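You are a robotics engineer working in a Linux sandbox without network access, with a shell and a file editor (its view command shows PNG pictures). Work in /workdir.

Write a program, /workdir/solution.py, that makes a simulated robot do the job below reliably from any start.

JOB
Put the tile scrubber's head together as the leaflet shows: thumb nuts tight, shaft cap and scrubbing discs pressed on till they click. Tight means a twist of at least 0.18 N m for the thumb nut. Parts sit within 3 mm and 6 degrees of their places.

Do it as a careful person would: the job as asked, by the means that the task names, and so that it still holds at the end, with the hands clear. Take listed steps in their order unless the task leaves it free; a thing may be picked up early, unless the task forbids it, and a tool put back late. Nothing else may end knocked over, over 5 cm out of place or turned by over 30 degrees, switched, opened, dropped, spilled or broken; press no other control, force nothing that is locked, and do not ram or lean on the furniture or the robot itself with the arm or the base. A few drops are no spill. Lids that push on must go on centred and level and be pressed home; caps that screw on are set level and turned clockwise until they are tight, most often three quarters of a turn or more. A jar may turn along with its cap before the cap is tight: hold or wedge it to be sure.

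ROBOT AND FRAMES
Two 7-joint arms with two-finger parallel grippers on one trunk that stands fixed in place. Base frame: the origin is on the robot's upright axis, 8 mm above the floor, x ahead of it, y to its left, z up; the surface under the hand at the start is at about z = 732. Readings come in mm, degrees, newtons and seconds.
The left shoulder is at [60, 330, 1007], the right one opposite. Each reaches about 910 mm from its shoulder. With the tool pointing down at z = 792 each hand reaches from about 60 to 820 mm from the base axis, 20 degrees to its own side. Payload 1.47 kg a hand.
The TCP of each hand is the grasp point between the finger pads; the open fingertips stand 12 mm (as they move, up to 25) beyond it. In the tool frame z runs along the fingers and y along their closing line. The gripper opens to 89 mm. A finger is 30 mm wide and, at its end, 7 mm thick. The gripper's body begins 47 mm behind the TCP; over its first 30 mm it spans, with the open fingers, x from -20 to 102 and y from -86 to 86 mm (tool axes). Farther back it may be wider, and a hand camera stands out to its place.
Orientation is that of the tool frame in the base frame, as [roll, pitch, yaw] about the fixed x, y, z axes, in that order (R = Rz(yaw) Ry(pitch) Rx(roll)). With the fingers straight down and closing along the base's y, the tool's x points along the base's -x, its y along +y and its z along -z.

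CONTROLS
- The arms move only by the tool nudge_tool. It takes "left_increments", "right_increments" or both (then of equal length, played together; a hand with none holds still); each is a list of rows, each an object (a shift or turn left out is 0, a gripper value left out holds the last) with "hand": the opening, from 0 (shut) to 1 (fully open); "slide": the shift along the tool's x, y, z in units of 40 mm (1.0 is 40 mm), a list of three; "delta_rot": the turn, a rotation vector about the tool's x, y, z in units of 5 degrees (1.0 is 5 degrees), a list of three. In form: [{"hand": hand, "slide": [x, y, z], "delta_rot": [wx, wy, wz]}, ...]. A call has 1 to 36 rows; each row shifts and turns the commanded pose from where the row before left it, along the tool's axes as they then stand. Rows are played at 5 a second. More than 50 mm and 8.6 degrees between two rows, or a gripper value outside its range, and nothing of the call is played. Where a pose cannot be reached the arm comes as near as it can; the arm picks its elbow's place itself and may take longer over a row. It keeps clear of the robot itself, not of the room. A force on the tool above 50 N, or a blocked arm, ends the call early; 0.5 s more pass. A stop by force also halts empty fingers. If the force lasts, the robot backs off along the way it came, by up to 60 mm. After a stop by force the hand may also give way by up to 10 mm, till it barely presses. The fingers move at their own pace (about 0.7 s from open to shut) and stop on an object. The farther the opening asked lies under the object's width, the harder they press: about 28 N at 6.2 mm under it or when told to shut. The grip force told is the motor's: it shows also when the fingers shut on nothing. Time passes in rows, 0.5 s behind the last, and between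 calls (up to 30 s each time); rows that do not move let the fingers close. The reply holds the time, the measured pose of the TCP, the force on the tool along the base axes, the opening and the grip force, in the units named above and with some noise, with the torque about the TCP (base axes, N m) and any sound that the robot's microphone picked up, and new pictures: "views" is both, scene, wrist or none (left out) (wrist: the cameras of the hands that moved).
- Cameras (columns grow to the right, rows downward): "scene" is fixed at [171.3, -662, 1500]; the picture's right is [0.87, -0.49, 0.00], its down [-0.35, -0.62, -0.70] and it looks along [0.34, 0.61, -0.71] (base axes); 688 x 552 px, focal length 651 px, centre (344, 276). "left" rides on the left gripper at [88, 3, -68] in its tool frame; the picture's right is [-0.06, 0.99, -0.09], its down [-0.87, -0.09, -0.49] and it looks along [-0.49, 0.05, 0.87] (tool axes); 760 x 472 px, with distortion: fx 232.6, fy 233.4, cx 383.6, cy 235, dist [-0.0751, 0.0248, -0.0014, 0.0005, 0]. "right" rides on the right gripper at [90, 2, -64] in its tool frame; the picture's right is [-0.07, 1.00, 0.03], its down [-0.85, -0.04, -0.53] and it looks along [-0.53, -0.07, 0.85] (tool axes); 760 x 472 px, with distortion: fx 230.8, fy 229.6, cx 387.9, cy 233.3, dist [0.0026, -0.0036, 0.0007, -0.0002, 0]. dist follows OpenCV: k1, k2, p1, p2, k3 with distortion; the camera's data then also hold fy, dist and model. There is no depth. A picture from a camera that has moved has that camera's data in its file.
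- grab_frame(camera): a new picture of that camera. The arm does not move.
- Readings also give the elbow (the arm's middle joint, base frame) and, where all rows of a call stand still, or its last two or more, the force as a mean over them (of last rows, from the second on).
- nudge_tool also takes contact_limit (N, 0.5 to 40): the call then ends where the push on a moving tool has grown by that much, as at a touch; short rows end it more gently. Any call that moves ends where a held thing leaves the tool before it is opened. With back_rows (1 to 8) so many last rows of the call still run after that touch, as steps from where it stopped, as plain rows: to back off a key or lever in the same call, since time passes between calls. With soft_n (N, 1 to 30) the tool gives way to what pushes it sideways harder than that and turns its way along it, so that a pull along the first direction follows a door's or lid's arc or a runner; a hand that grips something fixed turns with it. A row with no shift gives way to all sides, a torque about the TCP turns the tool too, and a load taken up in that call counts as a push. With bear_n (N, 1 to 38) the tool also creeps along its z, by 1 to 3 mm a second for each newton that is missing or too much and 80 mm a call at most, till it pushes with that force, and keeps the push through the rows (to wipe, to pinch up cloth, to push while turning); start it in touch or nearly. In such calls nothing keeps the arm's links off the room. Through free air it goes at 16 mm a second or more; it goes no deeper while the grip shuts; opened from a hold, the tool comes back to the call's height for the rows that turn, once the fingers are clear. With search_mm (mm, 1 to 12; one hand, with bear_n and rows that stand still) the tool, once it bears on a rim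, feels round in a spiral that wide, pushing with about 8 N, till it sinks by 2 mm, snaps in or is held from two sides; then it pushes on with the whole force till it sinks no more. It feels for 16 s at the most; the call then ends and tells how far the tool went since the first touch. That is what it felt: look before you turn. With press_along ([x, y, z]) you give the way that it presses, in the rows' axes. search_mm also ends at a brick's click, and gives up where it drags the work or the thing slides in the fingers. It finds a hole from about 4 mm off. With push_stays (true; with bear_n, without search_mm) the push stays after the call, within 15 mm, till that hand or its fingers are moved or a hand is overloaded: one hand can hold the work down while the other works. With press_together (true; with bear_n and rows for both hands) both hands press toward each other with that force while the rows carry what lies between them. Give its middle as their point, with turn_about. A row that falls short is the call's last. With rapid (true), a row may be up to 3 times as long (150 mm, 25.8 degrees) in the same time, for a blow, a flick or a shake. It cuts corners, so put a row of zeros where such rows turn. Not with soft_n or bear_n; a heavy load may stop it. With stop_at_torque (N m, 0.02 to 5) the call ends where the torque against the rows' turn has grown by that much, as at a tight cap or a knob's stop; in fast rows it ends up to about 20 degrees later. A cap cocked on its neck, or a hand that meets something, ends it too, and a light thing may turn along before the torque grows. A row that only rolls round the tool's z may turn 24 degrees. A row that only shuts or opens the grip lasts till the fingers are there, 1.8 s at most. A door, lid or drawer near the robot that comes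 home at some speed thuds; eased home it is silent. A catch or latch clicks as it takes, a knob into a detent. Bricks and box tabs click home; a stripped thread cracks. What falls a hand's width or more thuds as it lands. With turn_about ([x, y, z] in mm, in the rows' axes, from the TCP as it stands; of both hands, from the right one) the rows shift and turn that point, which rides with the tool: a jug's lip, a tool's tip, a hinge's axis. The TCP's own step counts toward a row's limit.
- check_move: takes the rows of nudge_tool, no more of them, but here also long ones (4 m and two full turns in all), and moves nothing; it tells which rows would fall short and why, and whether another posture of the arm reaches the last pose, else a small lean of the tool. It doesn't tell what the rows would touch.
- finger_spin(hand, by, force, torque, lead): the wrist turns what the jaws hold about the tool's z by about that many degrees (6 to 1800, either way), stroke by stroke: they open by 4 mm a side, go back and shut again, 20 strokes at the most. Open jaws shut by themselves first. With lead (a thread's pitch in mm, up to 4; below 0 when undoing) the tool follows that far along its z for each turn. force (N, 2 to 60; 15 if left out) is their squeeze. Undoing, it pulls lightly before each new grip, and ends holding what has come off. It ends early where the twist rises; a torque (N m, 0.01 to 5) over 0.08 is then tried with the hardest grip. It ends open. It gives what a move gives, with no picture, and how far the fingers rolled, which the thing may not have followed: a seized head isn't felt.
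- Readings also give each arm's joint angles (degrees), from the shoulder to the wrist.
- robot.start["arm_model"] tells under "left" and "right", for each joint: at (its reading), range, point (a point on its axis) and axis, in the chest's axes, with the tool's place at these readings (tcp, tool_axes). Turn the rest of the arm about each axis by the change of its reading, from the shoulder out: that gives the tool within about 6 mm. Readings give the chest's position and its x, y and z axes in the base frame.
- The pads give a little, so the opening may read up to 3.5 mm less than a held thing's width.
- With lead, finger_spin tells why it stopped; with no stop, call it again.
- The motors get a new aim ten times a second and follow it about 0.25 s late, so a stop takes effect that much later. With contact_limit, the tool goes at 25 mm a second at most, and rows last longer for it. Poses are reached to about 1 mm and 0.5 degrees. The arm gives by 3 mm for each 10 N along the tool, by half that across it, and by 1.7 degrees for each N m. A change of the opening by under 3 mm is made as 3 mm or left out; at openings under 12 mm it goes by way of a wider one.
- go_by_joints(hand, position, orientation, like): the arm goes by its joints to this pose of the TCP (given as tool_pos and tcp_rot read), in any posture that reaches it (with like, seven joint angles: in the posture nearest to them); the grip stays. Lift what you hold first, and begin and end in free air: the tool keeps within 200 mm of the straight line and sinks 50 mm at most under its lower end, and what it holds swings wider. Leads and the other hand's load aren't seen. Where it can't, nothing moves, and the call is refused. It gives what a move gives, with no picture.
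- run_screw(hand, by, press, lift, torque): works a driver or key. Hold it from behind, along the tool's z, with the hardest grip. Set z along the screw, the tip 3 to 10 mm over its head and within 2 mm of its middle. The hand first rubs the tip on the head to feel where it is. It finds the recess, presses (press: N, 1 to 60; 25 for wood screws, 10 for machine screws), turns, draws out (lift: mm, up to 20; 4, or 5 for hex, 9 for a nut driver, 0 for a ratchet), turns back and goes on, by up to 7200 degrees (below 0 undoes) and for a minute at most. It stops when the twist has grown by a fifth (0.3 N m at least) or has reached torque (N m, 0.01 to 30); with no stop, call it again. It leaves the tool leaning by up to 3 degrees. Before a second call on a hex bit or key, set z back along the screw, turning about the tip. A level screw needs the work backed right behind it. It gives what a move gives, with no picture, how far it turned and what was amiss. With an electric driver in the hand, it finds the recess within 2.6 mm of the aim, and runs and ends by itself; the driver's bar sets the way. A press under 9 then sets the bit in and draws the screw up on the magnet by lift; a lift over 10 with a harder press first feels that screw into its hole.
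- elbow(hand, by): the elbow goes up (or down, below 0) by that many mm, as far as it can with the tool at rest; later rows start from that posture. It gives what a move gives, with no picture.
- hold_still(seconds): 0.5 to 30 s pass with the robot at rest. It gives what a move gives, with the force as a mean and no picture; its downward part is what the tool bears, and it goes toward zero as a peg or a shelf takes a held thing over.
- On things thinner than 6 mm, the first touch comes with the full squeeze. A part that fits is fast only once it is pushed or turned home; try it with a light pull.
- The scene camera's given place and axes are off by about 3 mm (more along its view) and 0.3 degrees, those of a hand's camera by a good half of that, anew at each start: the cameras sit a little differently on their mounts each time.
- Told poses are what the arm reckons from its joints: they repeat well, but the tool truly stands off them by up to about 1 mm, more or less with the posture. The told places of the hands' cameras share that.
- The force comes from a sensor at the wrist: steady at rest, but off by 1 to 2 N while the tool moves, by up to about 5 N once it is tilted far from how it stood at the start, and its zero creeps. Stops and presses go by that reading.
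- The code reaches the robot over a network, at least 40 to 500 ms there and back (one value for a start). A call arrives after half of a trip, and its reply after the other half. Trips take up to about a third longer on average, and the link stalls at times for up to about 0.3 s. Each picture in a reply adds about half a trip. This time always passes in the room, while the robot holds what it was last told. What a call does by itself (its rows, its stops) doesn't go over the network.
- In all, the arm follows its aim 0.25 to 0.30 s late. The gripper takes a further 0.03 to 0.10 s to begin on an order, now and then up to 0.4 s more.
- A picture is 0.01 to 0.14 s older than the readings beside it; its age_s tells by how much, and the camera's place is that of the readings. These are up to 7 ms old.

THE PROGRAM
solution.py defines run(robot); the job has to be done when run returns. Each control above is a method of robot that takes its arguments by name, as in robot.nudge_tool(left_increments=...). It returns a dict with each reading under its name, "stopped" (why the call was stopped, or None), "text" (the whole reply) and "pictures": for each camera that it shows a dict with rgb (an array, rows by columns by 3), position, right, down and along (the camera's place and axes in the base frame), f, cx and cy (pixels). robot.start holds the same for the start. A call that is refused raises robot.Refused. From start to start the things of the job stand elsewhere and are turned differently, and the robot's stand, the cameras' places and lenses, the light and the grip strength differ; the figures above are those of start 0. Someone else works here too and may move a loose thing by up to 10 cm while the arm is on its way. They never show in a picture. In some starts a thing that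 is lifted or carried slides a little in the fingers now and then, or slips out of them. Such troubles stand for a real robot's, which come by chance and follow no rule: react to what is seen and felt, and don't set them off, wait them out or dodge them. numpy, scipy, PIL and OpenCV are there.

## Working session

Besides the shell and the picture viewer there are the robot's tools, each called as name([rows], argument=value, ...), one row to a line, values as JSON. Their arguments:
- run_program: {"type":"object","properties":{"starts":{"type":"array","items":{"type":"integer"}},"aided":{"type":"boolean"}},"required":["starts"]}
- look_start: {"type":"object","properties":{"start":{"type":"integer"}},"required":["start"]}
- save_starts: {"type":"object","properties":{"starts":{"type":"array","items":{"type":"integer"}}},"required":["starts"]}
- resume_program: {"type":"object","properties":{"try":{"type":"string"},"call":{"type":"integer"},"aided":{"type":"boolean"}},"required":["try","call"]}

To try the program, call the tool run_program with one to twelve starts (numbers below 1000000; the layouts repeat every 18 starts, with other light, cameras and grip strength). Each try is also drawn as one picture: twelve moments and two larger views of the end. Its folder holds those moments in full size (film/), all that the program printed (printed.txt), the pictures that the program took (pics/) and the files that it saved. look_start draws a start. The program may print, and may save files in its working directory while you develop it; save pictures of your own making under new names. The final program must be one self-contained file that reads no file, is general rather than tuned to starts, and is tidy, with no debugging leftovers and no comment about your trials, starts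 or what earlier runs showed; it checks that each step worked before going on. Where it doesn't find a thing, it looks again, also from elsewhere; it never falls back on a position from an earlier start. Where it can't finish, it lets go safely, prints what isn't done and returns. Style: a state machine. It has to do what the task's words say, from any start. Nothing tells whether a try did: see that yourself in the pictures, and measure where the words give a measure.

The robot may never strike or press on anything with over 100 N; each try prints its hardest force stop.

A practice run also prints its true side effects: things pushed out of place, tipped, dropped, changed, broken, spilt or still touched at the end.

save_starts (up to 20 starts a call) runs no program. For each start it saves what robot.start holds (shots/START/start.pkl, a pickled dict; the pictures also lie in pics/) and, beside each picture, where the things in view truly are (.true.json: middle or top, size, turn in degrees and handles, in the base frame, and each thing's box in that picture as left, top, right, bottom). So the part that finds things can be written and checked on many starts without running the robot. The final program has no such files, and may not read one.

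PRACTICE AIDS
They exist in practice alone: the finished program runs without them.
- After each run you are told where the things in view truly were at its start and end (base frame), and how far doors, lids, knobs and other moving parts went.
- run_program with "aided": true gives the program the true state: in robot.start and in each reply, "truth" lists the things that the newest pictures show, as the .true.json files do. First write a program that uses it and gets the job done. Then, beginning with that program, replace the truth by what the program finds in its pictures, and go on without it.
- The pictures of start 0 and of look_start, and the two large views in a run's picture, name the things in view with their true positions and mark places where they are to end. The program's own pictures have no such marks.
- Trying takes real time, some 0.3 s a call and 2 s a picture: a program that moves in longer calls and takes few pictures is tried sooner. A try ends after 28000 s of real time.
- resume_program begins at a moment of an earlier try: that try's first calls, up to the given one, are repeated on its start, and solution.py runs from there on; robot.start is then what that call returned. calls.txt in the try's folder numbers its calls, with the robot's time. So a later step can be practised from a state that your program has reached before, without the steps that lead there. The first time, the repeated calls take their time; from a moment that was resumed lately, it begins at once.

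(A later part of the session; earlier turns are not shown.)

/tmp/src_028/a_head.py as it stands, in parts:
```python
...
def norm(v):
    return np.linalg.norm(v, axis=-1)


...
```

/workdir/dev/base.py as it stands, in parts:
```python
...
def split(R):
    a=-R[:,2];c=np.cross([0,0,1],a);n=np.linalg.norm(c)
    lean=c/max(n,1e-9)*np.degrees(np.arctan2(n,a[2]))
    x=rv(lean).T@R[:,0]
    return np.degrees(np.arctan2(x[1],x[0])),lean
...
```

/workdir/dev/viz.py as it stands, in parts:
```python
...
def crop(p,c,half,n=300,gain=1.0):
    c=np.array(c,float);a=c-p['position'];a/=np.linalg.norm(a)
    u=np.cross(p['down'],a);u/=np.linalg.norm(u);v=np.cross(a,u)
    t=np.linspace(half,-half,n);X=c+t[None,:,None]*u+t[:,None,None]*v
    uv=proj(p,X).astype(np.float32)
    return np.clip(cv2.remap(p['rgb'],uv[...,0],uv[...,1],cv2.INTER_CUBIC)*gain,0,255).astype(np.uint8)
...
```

View /workdir/runs/031_start172/film.png

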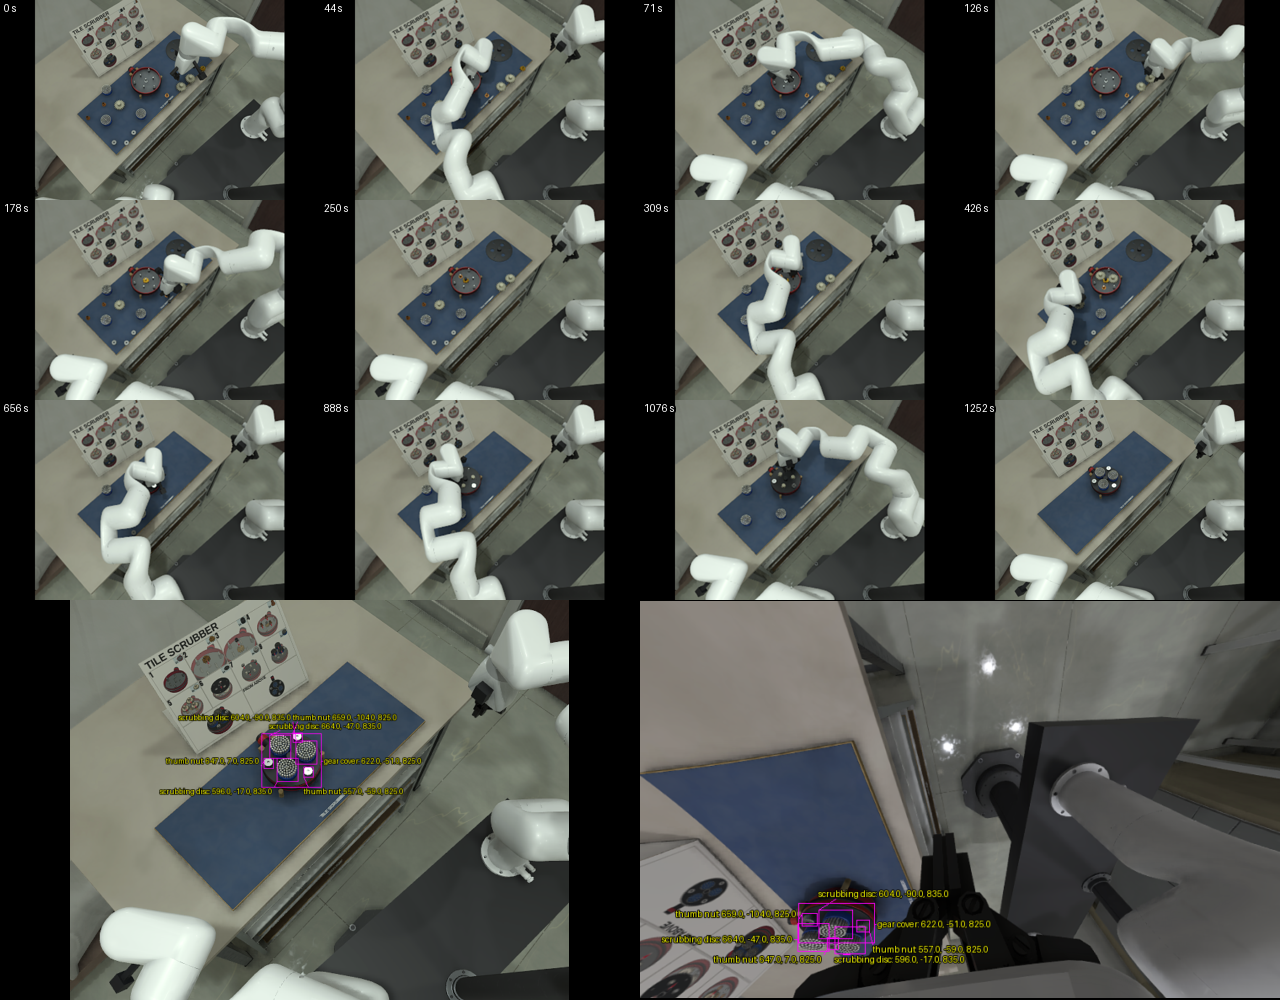

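```bash
cd /workdir && python3 - <<'P'
import numpy as np, glob
from PIL import Image, ImageDraw
# housing middle (x,y) and turn at the start; cover; nuts; discs
D={172:((647,-49,-84),(622,-51,825,-84),[(557,-59,825),(647,7,825),(659,-104,825)],[(596,-17,835),(664,-47,835),(604,-90,835)]),
173:((647,-60,-92),(621,-59,819,28),[(556,-57,820),(651,-115,820),(654,-5,820)],[(598,-94,829),(601,-22,829),(662,-61,829)]),
174:((519,-92,-94),(491,-89,820,146),[(427,-85,821),(518,-147,821),(526,-36,821)],[(532,-93,830),(467,-125,830),(471,-51,830)]),
175:((638,107,-86),(612,106,808,154),[(548,101,809),(640,164,809),(648,53,809)],[(588,141,818),(654,109,818),(594,68,818)]),
176:((460,58,-91),(434,60,826,149),[(465,3,826),(370,61,826),(467,113,826)],[(476,58,836),(412,23,836),(413,96,836)]),
177:((495,-37,-92),(469,-36,826,28),[(499,-93,826),(502,17,826),(404,-35,826)],[(446,-72,836),(448,1,836),(511,-38,836)]),
178:((603,-187,-96),(576,-184,814,23),[(601,-242,814),(512,-176,814),(614,-132,814)],[(618,-189,824),(559,-145,824),(551,-218,824)]),
179:((491,-137,-92),(465,-136,816,-92),[(400,-134,817),(494,-193,817),(498,-82,817)],[(442,-171,826),(444,-99,826),(506,-137,826)]),
180:((563,-4,-85),(535,-6,810,156),[(573,-58,810),(562,52,810),(472,-12,810)],[(511,28,820),(518,-44,820),(578,-2,820)]),
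181:((531,-30,-86),(504,-33,823,35),[(531,25,823),(540,-85,823),(440,-38,823)],[(479,2,833),(485,-71,833),(544,-29,833)]),
182:((589,74,-87),(564,72,814,33),[(499,68,815),(598,18,815),(592,129,815)],[(541,107,824),(544,34,824),(605,74,824)]),
183:((644,-2,-84),(618,-4,823,35),[(645,54,823),(655,-56,823),(554,-9,823)],[(601,-41,833),(660,0,833),(593,31,833)])}
for k,(h,c,N,Ds) in D.items():
    socket=np.degrees(np.arctan2(h[1]-c[1],h[0]-c[0]))
    def err(P,r,a0,dz):
        a=np.radians(h[2]+90+a0+np.arange(3)*120)
        T=np.c_[c[0]+r*np.cos(a),c[1]+r*np.sin(a),np.full(3,c[2]+dz)]
        return max(np.linalg.norm(T-p,axis=1).min() for p in P)
    print(k,'socket bearing - reported turn %.0f'%(socket-h[2]),'| cover turn off %.0f'%((c[3]-h[2]+60)%120-60),'| worst nut %.1f'%err(N,64,60,0.5),'worst disc %.1f'%err(Ds,42,0,10))
fs=[sorted(glob.glob(d+'/film/*.png'))[-1] for d in sorted(glob.glob('runs/031_*'))]
W=Image.new('RGB',(4*460,3*370))
for i,f in enumerate(fs):
    im=Image.open(f).convert('RGB');w,h=im.size
    im=im.crop((int(.08*w),0,int(.92*w),int(.84*h))).resize((460,370),Image.LANCZOS);ImageDraw.Draw(im).text((5,5),f.split('/')[1],fill='yellow');W.paste(im,(i%4*460,i//4*370))
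W.save('/tmp/ends_031.png')
P
```

```text
172 socket bearing - reported turn 89 | cover turn off 0 | worst nut 1.9 worst disc 1.3
173 socket bearing - reported turn 90 | cover turn off 0 | worst nut 1.2 worst disc 1.1
174 socket bearing - reported turn 88 | cover turn off 0 | worst nut 1.3 worst disc 1.6
175 socket bearing - reported turn 88 | cover turn off 0 | worst nut 0.7 worst disc 0.5
176 socket bearing - reported turn 87 | cover turn off 0 | worst nut 1.9 worst disc 1.3
177 socket bearing - reported turn 90 | cover turn off 0 | worst nut 1.7 worst disc 1.3
178 socket bearing - reported turn 90 | cover turn off -1 | worst nut 1.4 worst disc 0.7
179 socket bearing - reported turn 90 | cover turn off 0 | worst nut 1.3 worst disc 1.3
180 socket bearing - reported turn 89 | cover turn off 1 | worst nut 1.4 worst disc 1.2
181 socket bearing - reported turn 92 | cover turn off 1 | worst nut 1.3 worst disc 2.2
182 socket bearing - reported turn 92 | cover turn off 0 | worst nut 1.4 worst disc 1.1
183 socket bearing - reported turn 88 | cover turn off -1 | worst nut 1.8 worst disc 1.4
```

View /tmp/ends_031.png

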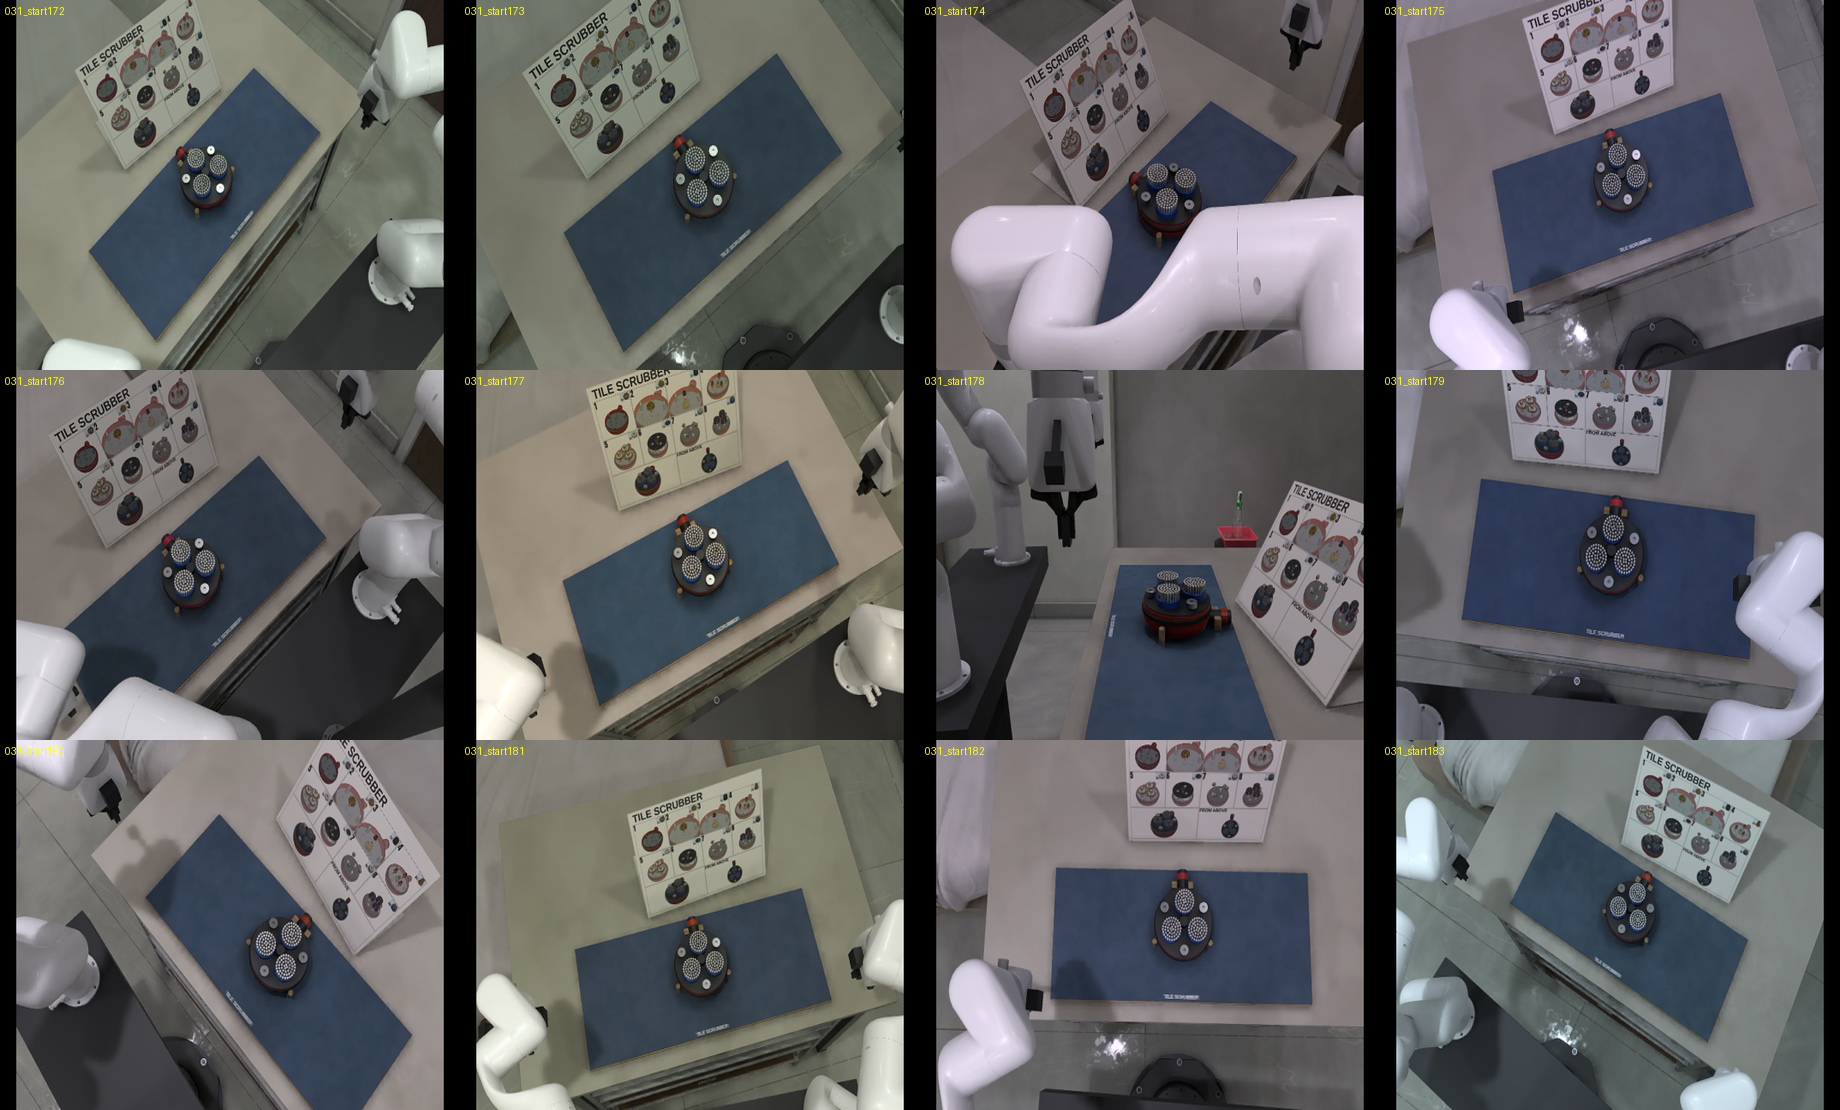

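run_program(starts=[184,185,186,187,188,189])

```text
start 184: the program ran to its end; ended at 1105 s after 435 calls; force stops 0; side effects: none; picture: runs/032_start184/film.png
truly, at the start (base frame, mm): brass pinion middle [389.0, 235.0, 764.0], turned -158.0 degrees; gear cover middle [613.0, -287.0, 765.0], turned 1.0 degrees; bronze bush middle [518.0, 358.0, 764.0], turned 66.0 degrees; nylon gear middle [480.0, -142.0, 770.0], turned 96.0 degrees; bronze bush middle [462.0, 243.0, 764.0], turned 95.0 degrees; nylon gear middle [541.0, 156.0, 770.0], turned -49.0 degrees; bronze bush middle [616.0, 288.0, 764.0], turned 20.0 degrees; nylon gear middle [595.0, 372.0, 770.0], turned 160.0 degrees; shaft cap middle [622.0, 165.0, 759.0], turned 59.0 degrees; thumb nut middle [620.0, 201.0, 761.0], turned 144.0 degrees; scrubbing disc middle [425.0, -13.0, 769.0], turned -12.0 degrees; thumb nut middle [371.0, 296.0, 761.0], turned 65.0 degrees; scrubbing disc middle [409.0, -226.0, 769.0], turned -37.0 degrees; thumb nut middle [453.0, 286.0, 761.0], turned -32.0 degrees; scrubbing disc middle [452.0, -334.0, 769.0], turned 35.0 degrees; scrubber housing middle [591.0, -14.0, 789.0], turned -86.0 degrees
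truly, at the end (base frame, mm): gear cover middle [564.0, -15.0, 819.0], turned 34.0 degrees; nylon gear middle [540.0, 20.0, 807.0], turned -58.0 degrees; thumb nut middle [592.0, 42.0, 819.0], turned -164.0 degrees; scrubbing disc middle [540.0, 20.0, 829.0], turned -122.0 degrees; thumb nut middle [600.0, -69.0, 819.0], turned 108.0 degrees; scrubbing disc middle [605.0, -13.0, 829.0], turned 3.0 degrees; thumb nut middle [500.0, -20.0, 819.0], turned 12.0 degrees; scrubbing disc middle [546.0, -54.0, 829.0], turned -44.0 degrees

start 185: the program ran to its end; ended at 1227 s after 527 calls; force stops 0; side effects: none; picture: runs/032_start185/film.png
truly, at the start (base frame, mm): brass pinion middle [398.0, 50.0, 772.0], turned -62.0 degrees; gear cover middle [603.0, -247.0, 773.0], turned -167.0 degrees; bronze bush middle [421.0, -99.0, 772.0], turned -98.0 degrees; nylon gear middle [491.0, -342.0, 778.0], turned -89.0 degrees; bronze bush middle [647.0, 181.0, 772.0], turned -28.0 degrees; nylon gear middle [426.0, 390.0, 778.0], turned 89.0 degrees; bronze bush middle [681.0, 339.0, 765.0], turned -145.0 degrees; nylon gear middle [388.0, -17.0, 778.0], turned -178.0 degrees; shaft cap middle [575.0, 224.0, 767.0], turned 37.0 degrees; thumb nut middle [471.0, 233.0, 769.0], turned 109.0 degrees; scrubbing disc middle [641.0, 289.0, 777.0], turned 156.0 degrees; thumb nut middle [344.0, 221.0, 762.0], turned 51.0 degrees; scrubbing disc middle [608.0, -73.0, 777.0], turned -26.0 degrees; thumb nut middle [615.0, 342.0, 769.0], turned 1.0 degrees; scrubbing disc middle [515.0, 404.0, 777.0], turned 36.0 degrees; scrubber housing middle [568.0, 41.0, 797.0], turned -86.0 degrees
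truly, at the end (base frame, mm): gear cover middle [542.0, 40.0, 827.0], turned -86.0 degrees; nylon gear middle [584.0, 43.0, 815.0], turned 44.0 degrees; thumb nut middle [570.0, 97.0, 827.0], turned 170.0 degrees; scrubbing disc middle [584.0, 43.0, 837.0], turned -125.0 degrees; thumb nut middle [478.0, 35.0, 827.0], turned 45.0 degrees; scrubbing disc middle [523.0, 2.0, 837.0], turned -46.0 degrees; thumb nut middle [578.0, -13.0, 827.0], turned 125.0 degrees; scrubbing disc middle [518.0, 75.0, 837.0], turned 17.0 degrees
pick: the gear has moved
approach: something has been moved

start 186: the program ran to its end; ended at 1325 s after 569 calls; force stops 0; side effects: none; picture: runs/032_start186/film.png
truly, at the start (base frame, mm): brass pinion middle [439.0, 105.0, 756.0], turned -148.0 degrees; gear cover middle [564.0, -203.0, 756.0], turned -55.0 degrees; bronze bush middle [514.0, 205.0, 756.0], turned 25.0 degrees; nylon gear middle [622.0, 111.0, 762.0], turned 64.0 degrees; bronze bush middle [552.0, 224.0, 756.0], turned 110.0 degrees; nylon gear middle [442.0, 246.0, 762.0], turned -47.0 degrees; bronze bush middle [392.0, 88.0, 756.0], turned -162.0 degrees; nylon gear middle [372.0, -276.0, 762.0], turned 127.0 degrees; shaft cap middle [396.0, -66.0, 751.0], turned -5.0 degrees; thumb nut middle [486.0, 346.0, 753.0], turned -63.0 degrees; scrubbing disc middle [390.0, -142.0, 760.0], turned 165.0 degrees; thumb nut middle [421.0, 13.0, 753.0], turned 173.0 degrees; scrubbing disc middle [620.0, 336.0, 760.0], turned 134.0 degrees; thumb nut middle [415.0, 320.0, 753.0], turned 127.0 degrees; scrubbing disc middle [443.0, -392.0, 756.0], turned -23.0 degrees; scrubber housing middle [580.0, 4.0, 780.0], turned -93.0 degrees
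truly, at the end (base frame, mm): gear cover middle [553.0, 6.0, 810.0], turned -93.0 degrees; nylon gear middle [533.0, 44.0, 799.0], turned 52.0 degrees; thumb nut middle [588.0, 60.0, 811.0], turned -11.0 degrees; scrubbing disc middle [531.0, -29.0, 820.0], turned 41.0 degrees; thumb nut middle [582.0, -51.0, 811.0], turned -94.0 degrees; scrubbing disc middle [533.0, 44.0, 820.0], turned 94.0 degrees; thumb nut middle [489.0, 9.0, 811.0], turned -88.0 degrees; scrubbing disc middle [594.0, 4.0, 820.0], turned -81.0 degrees
pick: the cover has moved
approach: something has been moved
align: the left arm was stopped: stopped in row 18 (left hand): the held thing left the tool; the commanded pose is now the measured one
align: the right arm was stopped: stopped in row 9 (right hand): the held thing left the tool; the commanded pose is now the measured one

start 187: the program ran to its end; ended at 1143 s after 438 calls; force stops 0; side effects: none; picture: runs/032_start187/film.png
truly, at the start (base frame, mm): brass pinion middle [544.0, 385.0, 757.0], turned -116.0 degrees; gear cover middle [634.0, -226.0, 758.0], turned -125.0 degrees; bronze bush middle [422.0, 86.0, 757.0], turned 130.0 degrees; nylon gear middle [549.0, 265.0, 763.0], turned 31.0 degrees; bronze bush middle [728.0, 225.0, 757.0], turned -147.0 degrees; nylon gear middle [646.0, 181.0, 763.0], turned -17.0 degrees; bronze bush middle [415.0, 271.0, 757.0], turned -141.0 degrees; nylon gear middle [656.0, 398.0, 763.0], turned 91.0 degrees; shaft cap middle [504.0, 178.0, 752.0], turned 81.0 degrees; thumb nut middle [491.0, 380.0, 754.0], turned 130.0 degrees; scrubbing disc middle [451.0, -88.0, 762.0], turned -5.0 degrees; thumb nut middle [701.0, 313.0, 754.0], turned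 59.0 degrees; scrubbing disc middle [464.0, -203.0, 762.0], turned 48.0 degrees; thumb nut middle [445.0, 357.0, 754.0], turned 107.0 degrees; scrubbing disc middle [475.0, -307.0, 762.0], turned -172.0 degrees; scrubber housing middle [624.0, 20.0, 782.0], turned -87.0 degrees
truly, at the end (base frame, mm): gear cover middle [595.0, 18.0, 812.0], turned -86.0 degrees; nylon gear middle [637.0, 21.0, 800.0], turned 57.0 degrees; thumb nut middle [624.0, 75.0, 812.0], turned -163.0 degrees; scrubbing disc middle [637.0, 21.0, 822.0], turned -25.0 degrees; thumb nut middle [632.0, -36.0, 812.0], turned 52.0 degrees; scrubbing disc middle [573.0, 52.0, 822.0], turned 9.0 degrees; thumb nut middle [532.0, 13.0, 812.0], turned 161.0 degrees; scrubbing disc middle [577.0, -21.0, 822.0], turned -161.0 degrees

start 188: the program ran to its end; ended at 1243 s after 507 calls; force stops 0; side effects: none; picture: runs/032_start188/film.png
truly, at the start (base frame, mm): brass pinion middle [462.0, 203.0, 760.0], turned 157.0 degrees; gear cover middle [649.0, -257.0, 761.0], turned 83.0 degrees; bronze bush middle [719.0, 168.0, 760.0], turned 99.0 degrees; nylon gear middle [464.0, -315.0, 766.0], turned 173.0 degrees; bronze bush middle [543.0, 259.0, 760.0], turned -100.0 degrees; nylon gear middle [567.0, -98.0, 766.0], turned 64.0 degrees; bronze bush middle [512.0, 134.0, 760.0], turned 158.0 degrees; nylon gear middle [681.0, -101.0, 766.0], turned 130.0 degrees; shaft cap middle [416.0, -132.0, 745.0], turned -31.0 degrees; thumb nut middle [764.0, 273.0, 750.0], turned 75.0 degrees; scrubbing disc middle [622.0, 271.0, 765.0], turned 35.0 degrees; thumb nut middle [577.0, 138.0, 757.0], turned 74.0 degrees; scrubbing disc middle [558.0, 413.0, 765.0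], turned -30.0 degrees; thumb nut middle [437.0, 394.0, 757.0], turned 36.0 degrees; scrubbing disc middle [494.0, 11.0, 765.0], turned -95.0 degrees; scrubber housing middle [648.0, 38.0, 785.0], turned -87.0 degrees
truly, at the end (base frame, mm): gear cover middle [621.0, 36.0, 815.0], turned 153.0 degrees; nylon gear middle [597.0, 72.0, 803.0], turned -163.0 degrees; thumb nut middle [656.0, -17.0, 815.0], turned -158.0 degrees; scrubbing disc middle [597.0, 72.0, 825.0], turned -4.0 degrees; thumb nut middle [557.0, 33.0, 815.0], turned 39.0 degrees; scrubbing disc middle [662.0, 39.0, 825.0], turned -71.0 degrees; thumb nut middle [650.0, 93.0, 815.0], turned 99.0 degrees; scrubbing disc middle [601.0, -1.0, 825.0], turned -55.0 degrees

start 189: the program ran to its end; ended at 1396 s after 566 calls; force stops 0; side effects: none; picture: runs/032_start189/film.png
truly, at the start (base frame, mm): brass pinion middle [599.0, 80.0, 767.0], turned 30.0 degrees; gear cover middle [518.0, -300.0, 767.0], turned 71.0 degrees; bronze bush middle [420.0, 268.0, 767.0], turned 134.0 degrees; nylon gear middle [299.0, -42.0, 770.0], turned -32.0 degrees; bronze bush middle [306.0, 160.0, 767.0], turned 30.0 degrees; nylon gear middle [603.0, 209.0, 773.0], turned 65.0 degrees; bronze bush middle [485.0, 162.0, 767.0], turned -110.0 degrees; nylon gear middle [347.0, -258.0, 773.0], turned -96.0 degrees; shaft cap middle [296.0, 26.0, 750.0], turned -102.0 degrees; thumb nut middle [344.0, 306.0, 764.0], turned -152.0 degrees; scrubbing disc middle [299.0, -137.0, 767.0], turned -133.0 degrees; thumb nut middle [403.0, 98.0, 764.0], turned -35.0 degrees; scrubbing disc middle [430.0, 320.0, 771.0], turned -138.0 degrees; thumb nut middle [302.0, 217.0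, 764.0], turned -61.0 degrees; scrubbing disc middle [348.0, -395.0, 771.0], turned -30.0 degrees; scrubber housing middle [510.0, -49.0, 791.0], turned -87.0 degrees
truly, at the end (base frame, mm): gear cover middle [482.0, -51.0, 821.0], turned 152.0 degrees; nylon gear middle [463.0, -88.0, 810.0], turned -21.0 degrees; thumb nut middle [512.0, 6.0, 822.0], turned -30.0 degrees; scrubbing disc middle [463.0, -88.0, 831.0], turned 123.0 degrees; thumb nut middle [419.0, -53.0, 822.0], turned 1.0 degrees; scrubbing disc middle [460.0, -15.0, 831.0], turned 133.0 degrees; thumb nut middle [517.0, -105.0, 822.0], turned 52.0 degrees; scrubbing disc middle [525.0, -49.0, 831.0], turned -70.0 degrees
pick: the gear has moved
approach: something has been moved
```

```bash
cd /workdir && grep "" runs/030_*/printed.txt | cut -c1-200
```

```text
runs/030_start160/printed.txt:pick: the shaft cap has moved
runs/030_start160/printed.txt:approach: something has been moved
runs/030_start161/printed.txt:pick: the bush has moved
runs/030_start161/printed.txt:approach: something has been moved
runs/030_start162/printed.txt:pick: the gear has moved
runs/030_start162/printed.txt:approach: something has been moved
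runs/030_start164/printed.txt:pick: the pinion is not in the grip as it should be
runs/030_start165/printed.txt:pick: the bush has moved
runs/030_start165/printed.txt:approach: something has been moved
runs/030_start165/printed.txt:align: the left arm was stopped: stopped in row 9 (left hand): the held thing left the tool; the commanded pose is now the measured one
runs/030_start165/printed.txt:align: the left arm was stopped: stopped in row 11 (left hand): the held thing left the tool; the commanded pose is now the measured one
runs/030_start166/printed.txt:align: the right arm was stopped: stopped in row 6 (right hand): the held thing left the tool; the commanded pose is now the measured one
runs/030_start166/printed.txt:align: the left arm was stopped: stopped in row 7 (left hand): the held thing left the tool; the commanded pose is now the measured one
runs/030_start167/printed.txt:pick: the right arm was stopped: hand out of reach, approached as far as the arm can
runs/030_start168/printed.txt:pick: the bush has moved
runs/030_start168/printed.txt:approach: something has been moved
runs/030_start168/printed.txt:align: the left arm was stopped: stopped in row 8 (left hand): the held thing left the tool; the commanded pose is now the measured one
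runs/030_start170/printed.txt:pick: the cover has moved
runs/030_start170/printed.txt:approach: something has been moved
runs/030_start171/printed.txt:verify: the pinion is not seen at its place
runs/030_start171/printed.txt:verify: the bush is not seen at its place
runs/030_start171/printed.txt:verify: the bush is not seen at its place
runs/030_start171/printed.txt:verify: the gear is not seen at its place
```

```bash
cd /workdir && dev/mk
```

```text
1756 solution.py
```

run_program(starts=[171,167])

```text
start 171: the program ran to its end; ended at 4592 s after 1691 calls; force stops 0; side effects: none; picture: runs/033_start171/film.png
truly, at the start (base frame, mm): brass pinion middle [599.0, 80.0, 767.0], turned 30.0 degrees; gear cover middle [518.0, -300.0, 767.0], turned 71.0 degrees; bronze bush middle [420.0, 268.0, 767.0], turned 134.0 degrees; nylon gear middle [299.0, -42.0, 770.0], turned -32.0 degrees; bronze bush middle [306.0, 159.0, 767.0], turned 30.0 degrees; nylon gear middle [603.0, 209.0, 773.0], turned 65.0 degrees; bronze bush middle [485.0, 162.0, 767.0], turned -110.0 degrees; nylon gear middle [347.0, -258.0, 773.0], turned -96.0 degrees; shaft cap middle [296.0, 26.0, 750.0], turned -102.0 degrees; thumb nut middle [344.0, 306.0, 764.0], turned -152.0 degrees; scrubbing disc middle [299.0, -137.0, 767.0], turned -133.0 degrees; thumb nut middle [403.0, 98.0, 764.0], turned -35.0 degrees; scrubbing disc middle [430.0, 319.0, 771.0], turned -138.0 degrees; thumb nut middle [302.0, 217.0, 764.0], turned -61.0 degrees; scrubbing disc middle [348.0, -395.0, 771.0], turned -30.0 degrees; scrubber housing middle [510.0, -50.0, 791.0], turned -87.0 degrees
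truly, at the end (base frame, mm): gear cover middle [518.0, -300.0, 767.0], turned 71.0 degrees; nylon gear middle [464.0, -83.0, 810.0], turned -20.0 degrees; bronze bush middle [463.0, -11.0, 801.0], turned 18.0 degrees; nylon gear middle [508.0, 148.0, 776.0], turned 1.0 degrees; nylon gear middle [524.0, -45.0, 808.0], turned -12.0 degrees; thumb nut middle [344.0, 306.0, 764.0], turned -152.0 degrees; scrubbing disc middle [280.0, -138.0, 759.0], turned -135.0 degrees; thumb nut middle [403.0, 98.0, 764.0], turned -35.0 degrees; scrubbing disc middle [431.0, 319.0, 771.0], turned -138.0 degrees; thumb nut middle [303.0, 217.0, 764.0], turned -61.0 degrees; scrubbing disc middle [348.0, -395.0, 771.0], turned -30.0 degrees
verify: the pinion is not seen at its place
verify: the bush is not seen at its place
verify: the bush is not seen at its place
verify: the bush is not seen at its place
align: the right arm was stopped: stopped in row 7 (right hand): the held thing left the tool; the commanded pose is now the measured one
verify: the gear is not seen at its place
insert: the gear does not go on
verify: the gear is not seen at its place
align: the left arm was stopped: stopped in row 7 (left hand): the held thing left the tool; the commanded pose is now the measured one
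insert: the gear does not go on
inspect: the gear is not where it was seen
inspect: the gear is not where it was seen
inspect: the gear is not where it was seen
verify: the gear is not seen at its place
inspect: the gear is not where it was seen
align: something is in the way of the gear
insert: the gear does not go on
inspect: the gear is not where it was seen
insert: the gear does not go on
inspect: the gear is not where it was seen
pick: the gear has moved
pick: the gear has moved
inspect: the gear is not where it was seen
inspect: the gear is not where it was seen
inspect: the gear is not where it was seen
inspect: the gear is not where it was seen
inspect: the gear is not where it was seen
survey: no gear is in sight
Not fitted: gear, cover, thumb nut, thumb nut, thumb nut, scrubbing disc, scrubbing disc, scrubbing disc

start 167: the program ran to its end; ended at 1302 s after 550 calls; force stops 0; side effects: none; picture: runs/033_start167/film.png
truly, at the start (base frame, mm): brass pinion middle [398.0, 50.0, 772.0], turned -62.0 degrees; gear cover middle [603.0, -247.0, 773.0], turned -167.0 degrees; bronze bush middle [421.0, -99.0, 772.0], turned -98.0 degrees; nylon gear middle [491.0, -342.0, 778.0], turned -89.0 degrees; bronze bush middle [647.0, 181.0, 772.0], turned -28.0 degrees; nylon gear middle [426.0, 390.0, 778.0], turned 89.0 degrees; bronze bush middle [681.0, 339.0, 765.0], turned -145.0 degrees; nylon gear middle [388.0, -17.0, 778.0], turned -178.0 degrees; shaft cap middle [575.0, 224.0, 767.0], turned 37.0 degrees; thumb nut middle [471.0, 233.0, 769.0], turned 109.0 degrees; scrubbing disc middle [641.0, 289.0, 777.0], turned 156.0 degrees; thumb nut middle [344.0, 221.0, 762.0], turned 51.0 degrees; scrubbing disc middle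 [608.0, -73.0, 777.0], turned -26.0 degrees; thumb nut middle [615.0, 342.0, 769.0], turned 1.0 degrees; scrubbing disc middle [515.0, 404.0, 777.0], turned 36.0 degrees; scrubber housing middle [568.0, 41.0, 797.0], turned -86.0 degrees
truly, at the end (base frame, mm): gear cover middle [542.0, 39.0, 827.0], turned -86.0 degrees; nylon gear middle [522.0, 1.0, 815.0], turned -44.0 degrees; nylon gear middle [583.0, 42.0, 815.0], turned -158.0 degrees; thumb nut middle [478.0, 35.0, 827.0], turned 151.0 degrees; scrubbing disc middle [583.0, 42.0, 837.0], turned 56.0 degrees; thumb nut middle [577.0, -14.0, 827.0], turned -126.0 degrees; scrubbing disc middle [522.0, 1.0, 837.0], turned 84.0 degrees; thumb nut middle [570.0, 97.0, 827.0], turned 135.0 degrees; scrubbing disc middle [518.0, 75.0, 837.0], turned -42.0 degrees
truly, parts that move: teal card box right front ear turns from 90 (shut) to 0 (open) degrees: -0 at the start, -0 to -0 on the way, -0 at the end; teal card box right side turns from 90 (shut) to 0 (open) degrees: 0 at the start, 0 to 0 on the way, 0 at the end; teal card box inner wall turns from 90 (shut) to 0 (open) degrees: 0 at the start, 0 to 0 on the way, 0 at the end; teal card box wall top turns from 90 (shut) to 0 (open) degrees: -0 at the start, -0 to -0 on the way, -0 at the end; teal card box front wall turns from 90 (shut) to 0 (open) degrees: -0 at the start, -0 to -0 on the way, -0 at the end
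align: the left arm was stopped: stopped in row 11 (left hand): the held thing left the tool; the commanded pose is now the measured one
align: the left arm was stopped: stopped in row 13 (left hand): the held thing left the tool; the commanded pose is now the measured one
```

```bash
cd /workdir; grep -n "^# \(calib\|housing\|SEATED\|pressed\|height\|TROUBLE\|PART\|inhand\|two views\|searched\|grasp [lr]\)" runs/033_start171/log.txt | cut -c1-170 | sed -n 1,110p
```

```text
12:# calib right [483.34 -50.94 755.69] 2.89 0.66 [ 0.94 -2.18 -0.24 -0.22  0.26 -0.12]
23:# calib left [481.66 -49.98 753.93] 2.72 0.65 [ 0.72 -0.94 -6.63 -0.18 -0.05 -0.  ]
51:# PART pinion [121.61 125.37  11.  ] 0.0 to [0. 0. 0.]
57:# grasp left (np.float64(59.81030513194383), array([0., 0., 0.])) 0.0 16 32 [ 0.   0.  27.2]
64:# two views [0.25 0.65 0.  ] free [2.03 3.5  4.58]
73:# inhand pinion 0.68 [-1.23 -0.08 -0.  ] 0.68 free 0.84 [ 2.34  0.21 -4.03] [-0.27 -1.33  0.  ]
74:# housing 0.38 [-1.72  0.02  0.  ] -1.61
75:# housing 0.4 [ 2.99 -3.32  0.  ] 0.39
82:# height 66.21 [-0.51  0.27]
84:# searched 36.5 [0.99 3.27]
86:# height 36.6 [0.99 3.17]
93:# housing 0.34 [ 2.62 -0.77  0.  ] 2.3
94:# housing 0.34 [-0. -0.  0.] 0.0
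95:# SEATED pinion 0.78 3.96 0
96:# TROUBLE the pinion is not seen at its place
118:# housing 0.63 [ 0.95 -0.18  0.  ] -0.49
119:# SEATED pinion 0.68 0.01 0
122:# PART shaft cap [-184.64   86.98   -5.53] 3.45 to [0. 0. 0.]
141:# grasp left (np.float64(0.3245245017139432), array([-2.03, -2.86,  0.  ])) 0 16.0 28.0 [11.   0.  19.2]
175:# PART shaft cap [-91.54 252.57   8.48] 3.48 to [0. 0. 0.]
181:# grasp left (np.float64(0.2626078247306607), array([0., 0., 0.])) 0.0 16 32 [ 0.   0.  20.7]
188:# two views [ 0.13 -0.02  0.  ] free [ 2.36 -0.1   2.95]
197:# inhand shaft cap 0.73 [-0.71 -0.23 -0.  ] 0.0 free 0.73 [ 0.2  -0.3  -1.37] [ 0.4  -1.66  0.  ]
198:# housing 0.35 [-0.43  0.16  0.  ] -0.26
199:# housing 0.35 [-3.62  4.04  0.  ] -1.38
210:# height 67.7 [0.47 0.85]
212:# searched 60.6 [ 3.47 -0.65]
214:# height 60.7 [ 3.37 -0.65]
223:# pressed snap 20 3.37
227:# PART bush [-49.09 321.71  12.76] 0.0 to [42.  0.  0.]
233:# grasp left (np.float64(75.0), array([0., 0., 0.])) 0.0 14 30 [ 0.   0.  21.7]
240:# two views [0.06 0.53 0.  ] free [0.65 2.6  2.88]
249:# inhand bush 0.66 [-1.06 -0.44  0.  ] 0.0 free 0.8 [ 1.93 -0.99 -2.66] [ 1.83  0.13 -0.01]
250:# housing 0.42 [-1.42 -1.54  0.  ] -2.73
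251:# housing 0.42 [ 0.02 -0.01  0.  ] -0.0
262:# height 60.9 [-0.4   0.38]
264:# searched 33.89 [ 2.5  -3.12]
266:# height 34.09 [ 2.5  -3.12]
273:# housing 0.39 [-0.47  2.21  0.  ] 4.28
274:# housing 0.4 [-4.12 -2.    0.  ] -2.03
275:# SEATED bush 0.31 3.06 0
276:# TROUBLE the bush is not seen at its place
298:# housing 0.66 [ 2.41 -0.92  0.  ] -1.11
299:# SEATED bush 0.59 0.23 0
302:# PART bush [ 11.43 213.31  11.  ] 0.0 to [-21.    36.37   0.  ]
308:# grasp left (np.float64(0.0), array([0., 0., 0.])) 0.0 14 30 [ 0.   0.  21.7]
315:# two views [0.37 0.01 0.  ] free [ 2.8  -0.05  3.61]
324:# inhand bush 0.65 [-2.19 -0.6   0.01] 0.0 free 0.79 [ 1.45 -1.07 -3.2 ] [ 1.42  0.43 -0.01]
347:# PART bush [-70.46 254.07  14.84] 0.16 to [-21.    36.37   0.  ]
353:# grasp left (np.float64(-8.895464874279484e-05), array([0., 0., 0.])) 0.0 14 30 [ 0.   0.  21.7]
360:# two views [0.41 0.02 0.  ] free [ 3.22 -0.11  4.24]
369:# inhand bush 0.65 [-3.85  0.22  0.  ] 0.0 free 0.79 [ 1.14  0.75 -4.29] [-1.01  0.64  0.  ]
392:# PART bush [-66.25 256.22  14.89] 0.23 to [-21.   -36.37   0.  ]
398:# grasp left (np.float64(-0.0002308425711535894), array([0., 0., 0.])) 0.0 14 30 [ 0.   0.  21.7]
405:# two views [0.3  0.05 0.  ] free [ 2.41 -0.02  3.17]
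414:# inhand bush 0.7 [-0.93 -0.57  0.  ] 0.0 free 0.77 [ 1.53 -1.36 -2.2 ] [2.56 0.82 0.  ]
415:# housing 0.33 [ 0.17 -0.46  0.  ] 3.79
416:# housing 0.34 [-0.34  5.43  0.  ] 0.46
422:# height 60.0 [-0.34  0.62]
424:# searched 33.3 [ 3.46 -1.88]
426:# height 33.5 [ 3.56 -1.88]
433:# housing 0.33 [0.7  2.41 0.  ] -1.6
434:# housing 0.33 [0.63 2.88 0.  ] -1.74
435:# SEATED bush 0.52 4.71 0
436:# TROUBLE the bush is not seen at its place
458:# housing 0.64 [ 0.06 -0.09  0.  ] 0.05
459:# SEATED bush 0.68 -0.29 0
462:# PART bush [-166.45  220.76   11.  ] 0.0 to [-21.    36.37   0.  ]
468:# grasp left (np.float64(0.0), array([0., 0., 0.])) 0.0 14 30 [ 0.   0.  21.7]
475:# two views [0.18 0.08 0.  ] free [2.13 0.07 2.73]
484:# inhand bush 0.69 [-1.36 -0.    0.  ] 0.0 free 0.78 [ 1.04 -0.01 -2.13] [ 0.18  0.48 -0.  ]
485:# housing 0.31 [-0.62 -1.07  0.  ] -2.11
486:# housing 0.32 [-3.65 -0.18  0.  ] 0.76
497:# height 60.2 [-0.42  0.01]
499:# searched 33.88 [ 2.78 -2.99]
501:# height 34.08 [ 2.78 -3.09]
508:# housing 0.33 [0.02 3.   0.  ] -2.55
509:# housing 0.34 [-0.1   3.22  0.  ] -2.81
510:# SEATED bush 0.41 4.48 0
511:# TROUBLE the bush is not seen at its place
533:# housing 0.61 [0.2  0.27 0.  ] -0.15
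534:# SEATED bush 0.56 0.31 0
537:# PART gear [-147.09 -200.65   16.5 ] 0.0 to [42. -0.  0.]
543:# grasp right (np.float64(4.460507394365112), array([0., 0., 0.])) 0.0 20.6 36.6 [ 0.   0.  27.2]
550:# two views [-0.03  0.09  0.  ] free [-0.16  0.08 -0.24]
557:# TROUBLE the right arm was stopped: stopped in row 7 (right hand): the held thing left the tool; the commanded pose is now the measured one
573:# PART gear [-120.06 -184.65   16.5 ] 0.0 to [42. -0.  0.]
579:# grasp right (np.float64(4.003664771806133), array([0., 0., 0.])) 0.0 20.6 36.6 [ 0.   0.  27.2]
586:# two views [ 0.1  -0.03  0.  ] free [0.83 0.05 1.21]
595:# inhand gear 0.67 [-0.25  0.31  4.  ] 15.55 free 0.67 [-0.06  0.35  3.69] [-0.29 -0.25 -0.  ]
618:# PART gear [-185.61   19.21   16.53] 23.07 to [-21.   -36.37   0.  ]
636:# grasp right (np.float64(4.16541863777919), array([  1.43, -19.58,  -0.  ])) 0 20.6 32.6 [ 0.   0.  31.7]
669:# PART gear [-110.82 -165.42   16.5 ] 0.0 to [-21.   -36.37   0.  ]
675:# grasp right (np.float64(7.296742977568108), array([0., 0., 0.])) 0.0 20.6 36.6 [ 0.   0.  27.2]
682:# two views [-0.03  0.01  0.  ] free [0.14 0.04 0.28]
691:# inhand gear 0.69 [-0.03  0.24  0.  ] 0.25 free 0.69 [-0.25  0.16  0.21] [ 0.12 -0.   -0.  ]
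692:# housing 0.72 [-0.12 -0.1   0.  ] -0.04
705:# height 36.7 [-0.09 -0.11]
712:# housing 0.61 [0.16 0.14 0.  ] 0.01
713:# SEATED gear 0.62 -0.55 0
716:# PART gear [ 27.55 175.23  17.99] 0.3 to [-21.    36.37   0.  ]
722:# grasp left (np.float64(15.809665795587343), array([0., 0., 0.])) 0.0 20.6 36.6 [ 0.   0.  27.2]
729:# two views [0.49 0.19 0.  ] free [4.03 1.   5.57]
738:# inhand gear 0.59 [-1.11 -0.24 -0.01] -0.05 free 0.79 [ 1.74 -0.1  -3.65] [ 0.03 -0.48 -0.  ]
739:# housing 0.39 [-1.02  1.36  0.  ] -2.11
740:# housing 0.39 [-0.02  0.01  0.  ] -0.07
752:# height 58.1 [0.44 0.8 ]
754:# searched 50.4 [2.34 1.4 ]
756:# height 50.5 [2.44 1.3 ]
760:# height 52.9 [0.74 0.7 ]
```

```bash
cd /workdir && cat dev/lib.py; sed -n 1,24p runs/033_start171/log.txt | cut -c1-200; grep -h "^# calib" runs/02[0-9]*/log.txt | awk '{print $0}' | sed 's/\[[^]]*\]//' | awk '{print $5}' | sort -n | tr '\n' ' '
```

```text
import sys,pickle,glob,json,time,os;sys.path.insert(0,'/workdir/dev')
for f in sorted(glob.glob('/workdir/src/*.py')): exec(compile(open(f).read(),f,'exec'))
import viz
np.set_printoptions(precision=2,suppress=True,linewidth=200)
def ld(f):
    d=pickle.load(open(f,'rb'))
    if 'png' in d: d['pic']['rgb']=cv2.imdecode(d['png'],1)
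    return d
def lv(f,mount=None):
    d=ld(f);h=d['cam'];l=d['last']
    if h=='scene': return View(d['pic'])
    if mount is None: mount=d.get('meta',{}).get(h,np.zeros(6))
    v=View(d['pic'],mount,Pose(l[h+'_tool_pos'],Rotation.from_euler('xyz',l[h+'_tcp_rot'],degrees=True).as_matrix()),l[h+'_grip_width'])
    v.truth=d.get('truth');v.meta=d.get('meta');v.cam=h;v.file=f;return v
KINDS={k.name.split()[-1]:k for k in LEAFLET_ORDER};SHAPES={n:k.shape for n,k in KINDS.items()}
def truth(s):
    th={}
    for c in ['scene','right','left']:
        for t in json.load(open(f'/workdir/shots/{s%18}/pics/000_{c}.true.json'))['things']: th[(t['name'],tuple(t['centre']))]=dict(t,kind=t['name'].split()[-1])
    return list(th.values())
def true_housing(s):
    h=[t for t in truth(s) if t['kind']=='housing'][0]
    return standing(at_height(np.array(h['centre'])-26.5*toward(h['yaw']+90),h['foot_top_z'][0]),h['yaw']+90)
def show(v,c,half,things=(),n=250,gain=1.3):
    c=np.array(c,float);uv=v.project(c);sc=n/(2*half*v.focal[0]/max(v.pose.local(c)[2],1))
    M=np.array([[sc,0,n/2-uv[0]*sc],[0,sc,n/2-uv[1]*sc]]);im=cv2.warpAffine(np.clip(v.rgb*float(gain),0,255).astype(np.uint8),M,(n,n),flags=cv2.INTER_CUBIC)
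    for sh,P in things:
        for u in (v.outline(sh,P)[1]-uv)*sc+n/2:
            x,y=u.round().astype(int)
            if 0<=x<n-1 and 0<=y<n-1: im[y:y+2,x:x+2]=(0,255,0)
    return im
def data010(s):
    cal=pickle.load(open('/workdir/dev/cal010.pkl','rb'))
    A=[]
    for f in sorted(glob.glob(f'/workdir/runs/010_start{s}/v*.pkl')):
        v=lv(f);v.remount(cal[s,v.cam][0]);A.append(v)
    return A,Pose(*cal[s,'right'][1:])
S010=(1,5,6,8,9,12,13,14,15,16,17,26)
exec(open('/workdir/dev/spy.py').read())
def views_of(run,tag=None):
    out=[]
    for f in sorted(glob.glob(f'/workdir/runs/{run}/v*.pkl')):
        if tag is None or pickle.load(open(f,'rb'))['meta'].get('tag')==tag: out.append(f)
    return out
def held_part(v):
    st=v.meta['st'];return Part(LEAFLET_ORDER[st['part'][0]],v.tool@Pose(*st['held']))
def fake_job(run,n):
    f=sorted(glob.glob(f'runs/{run}/s{n:04d}_*.pkl'))[-1];st=pickle.load(open(f,'rb'))
    class R: start=pickle.load(open('shots/0/start.pkl','rb'));Refused=KeyError
    j=Job(R);restore(j,st);a=j.arm;a.pose=a.aim;a.joints[6]=a.side*a.wrist_angle(a.aim);a.opening=j.grasp.width
    return j
def job_of(v):
    class R: start=START0;Refused=KeyError
    j=Job(R);restore(j,v.meta['st']);j.arm.pose=v.tool;return j
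START0=pickle.load(open('/workdir/shots/0/start.pkl','rb'))
# STATE locate
1 t5.1 go_by_ l  P[349.7,430.7,1009.6] R[-180.0,0.2,89.9] F[0.1,-0.2,0.2] Tz0.0 w88.8  |J[-38,-35,15,140,9,74,61] T[0.03,0.01,0.0] g0.0 rt3
2 t9.9 go_by_ r  P[350.0,-430.2,1009.9] R[179.9,0.1,-90.2] F[0.0,0.1,-0.3] Tz0.0 w88.8  |J[-38,-35,15,140,9,74,61] T[-0.01,-0.01,0.0] g0.0 rt5
3 t13.8 nudge_ r n=10 P[479.9,-44.6,905.0] R[-179.9,-25.0,-57.0] F[-0.1,0.0,0.1] Tz0.01 w88.8  |J[-77,-29,113,112,2,57,94] T[0.02,-0.01,0.01] g0.1 rt8
4 pic right
5 t16.9 nudge_ r n=7 P[474.9,-36.2,875.8] R[-180.0,24.8,-56.3] F[-0.5,0.0,-0.3] Tz-0.04 w88.8  |J[-111,-22,132,112,45,66,54] T[0.02,-0.05,-0.04] g0.0 rt11
6 pic right
7 t23.7 nudge_ r n=29 P[492.2,-61.9,875.1] R[-179.9,25.0,123.8] F[0.7,0.4,0.1] Tz-0.04 w88.8  |J[-105,-19,143,114,-17,53,-73] T[-0.05,0.11,-0.04] g0.0 rt16
8 pic right
9 t26.2 nudge_ r n=7 P[484.0,-49.0,866.6] R[-179.9,-29.9,123.4] F[-0.1,-0.1,0.0] Tz-0.01 w88.8  |J[-130,-21,149,111,44,66,-128] T[-0.01,-0.01,-0.01] g0.0 rt18
10 pic right
# calib right [483.34 -50.94 755.69] 2.89 0.66 [ 0.94 -2.18 -0.24 -0.22  0.26 -0.12]
11 t29.3 nudge_ r n=2 P[483.4,-47.6,935.1] R[-180.0,-29.9,123.4] F[0.2,-0.2,0.0] Tz0.0 w88.8  |J[-127,-15,145,107,39,72,-121] T[0.0,0.02,0.0] g0.0 rt21
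12 t33.8 go_by_ r  P[349.9,-429.7,1010.0] R[-180.0,-0.2,-90.2] F[0.2,0.0,-0.1] Tz0.0 w88.8  |J[-38,-35,15,140,9,74,62] T[0.0,0.02,0.0] g0.0 rt24
13 t37.7 nudge_ l n=12 P[478.4,-57.3,914.2] R[-179.7,-24.9,48.2] F[-0.1,0.1,0.2] Tz-0.01 w88.8  |J[-83,-39,121,95,8,63,89] T[-0.02,-0.01,-0.01] g0.1 rt26
14 pic left
15 t41.5 nudge_ l n=7 P[471.5,-60.3,866.6] R[-180.0,24.8,48.0] F[0.1,0.1,0.2] Tz0.0 w88.8  |J[-114,-32,141,97,47,69,56] T[0.0,0.0,0.0] g0.1 rt29
16 pic left
17 t48.3 nudge_ l n=29 P[491.9,-39.0,866.8] R[179.8,25.1,-132.4] F[-0.2,0.3,-0.1] Tz-0.02 w88.8  |J[-105,-30,149,100,-12,56,-77] T[-0.02,-0.03,-0.02] g0.0 rt33
18 pic left
19 t50.9 nudge_ l n=7 P[481.7,-51.0,857.4] R[179.9,-29.9,-132.1] F[0.1,0.4,0.1] Tz0.01 w88.8  |J[-125,-33,151,96,47,70,-126] T[-0.01,-0.02,0.01] g0.0 rt36
20 pic left
# calib left [481.66 -49.98 753.93] 2.72 0.65 [ 0.72 -0.94 -6.63 -0.18 -0.05 -0.  ]
# STATE survey
0.21 0.6 0.62 0.62 0.62 0.63 0.63 0.63 0.63 0.63 0.63 0.63 0.63 0.63 0.64 0.64 0.64 0.64 0.64 0.65 0.65 0.65 0.65 0.65 0.65 0.65 0.66 0.66 0.66 0.66 0.66 0.66 0.67 0.67 0.67 0.67 0.67 0.67 0.68 0.68 0.68 0.68 0.68 0.68 0.68 0.68 0.68 0.68 0.68 0.68 0.69 0.69 0.69 0.69 0.69 0.69 0.69 0.69 0.69 0.69 0.69 0.69 0.69 0.69 0.69 0.7 0.7 0.7 0.7 0.7 0.7 0.7 0.7 0.7 0.71 0.71 0.71 0.71 0.71 0.71 0.72 0.72 0.72 0.72 0.72 0.72 0.72 0.72 0.72 0.72 0.72 0.72 0.72 0.72 0.72 0.72 0.73 0.73 0.73 0.73 0.73 0.73 0.73 0.73 0.73 0.73 0.73 0.73 0.73 0.73 0.73 0.73 0.73 0.74 0.74 0.74 0.74 0.74 0.74 0.75 0.75 0.76 
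```

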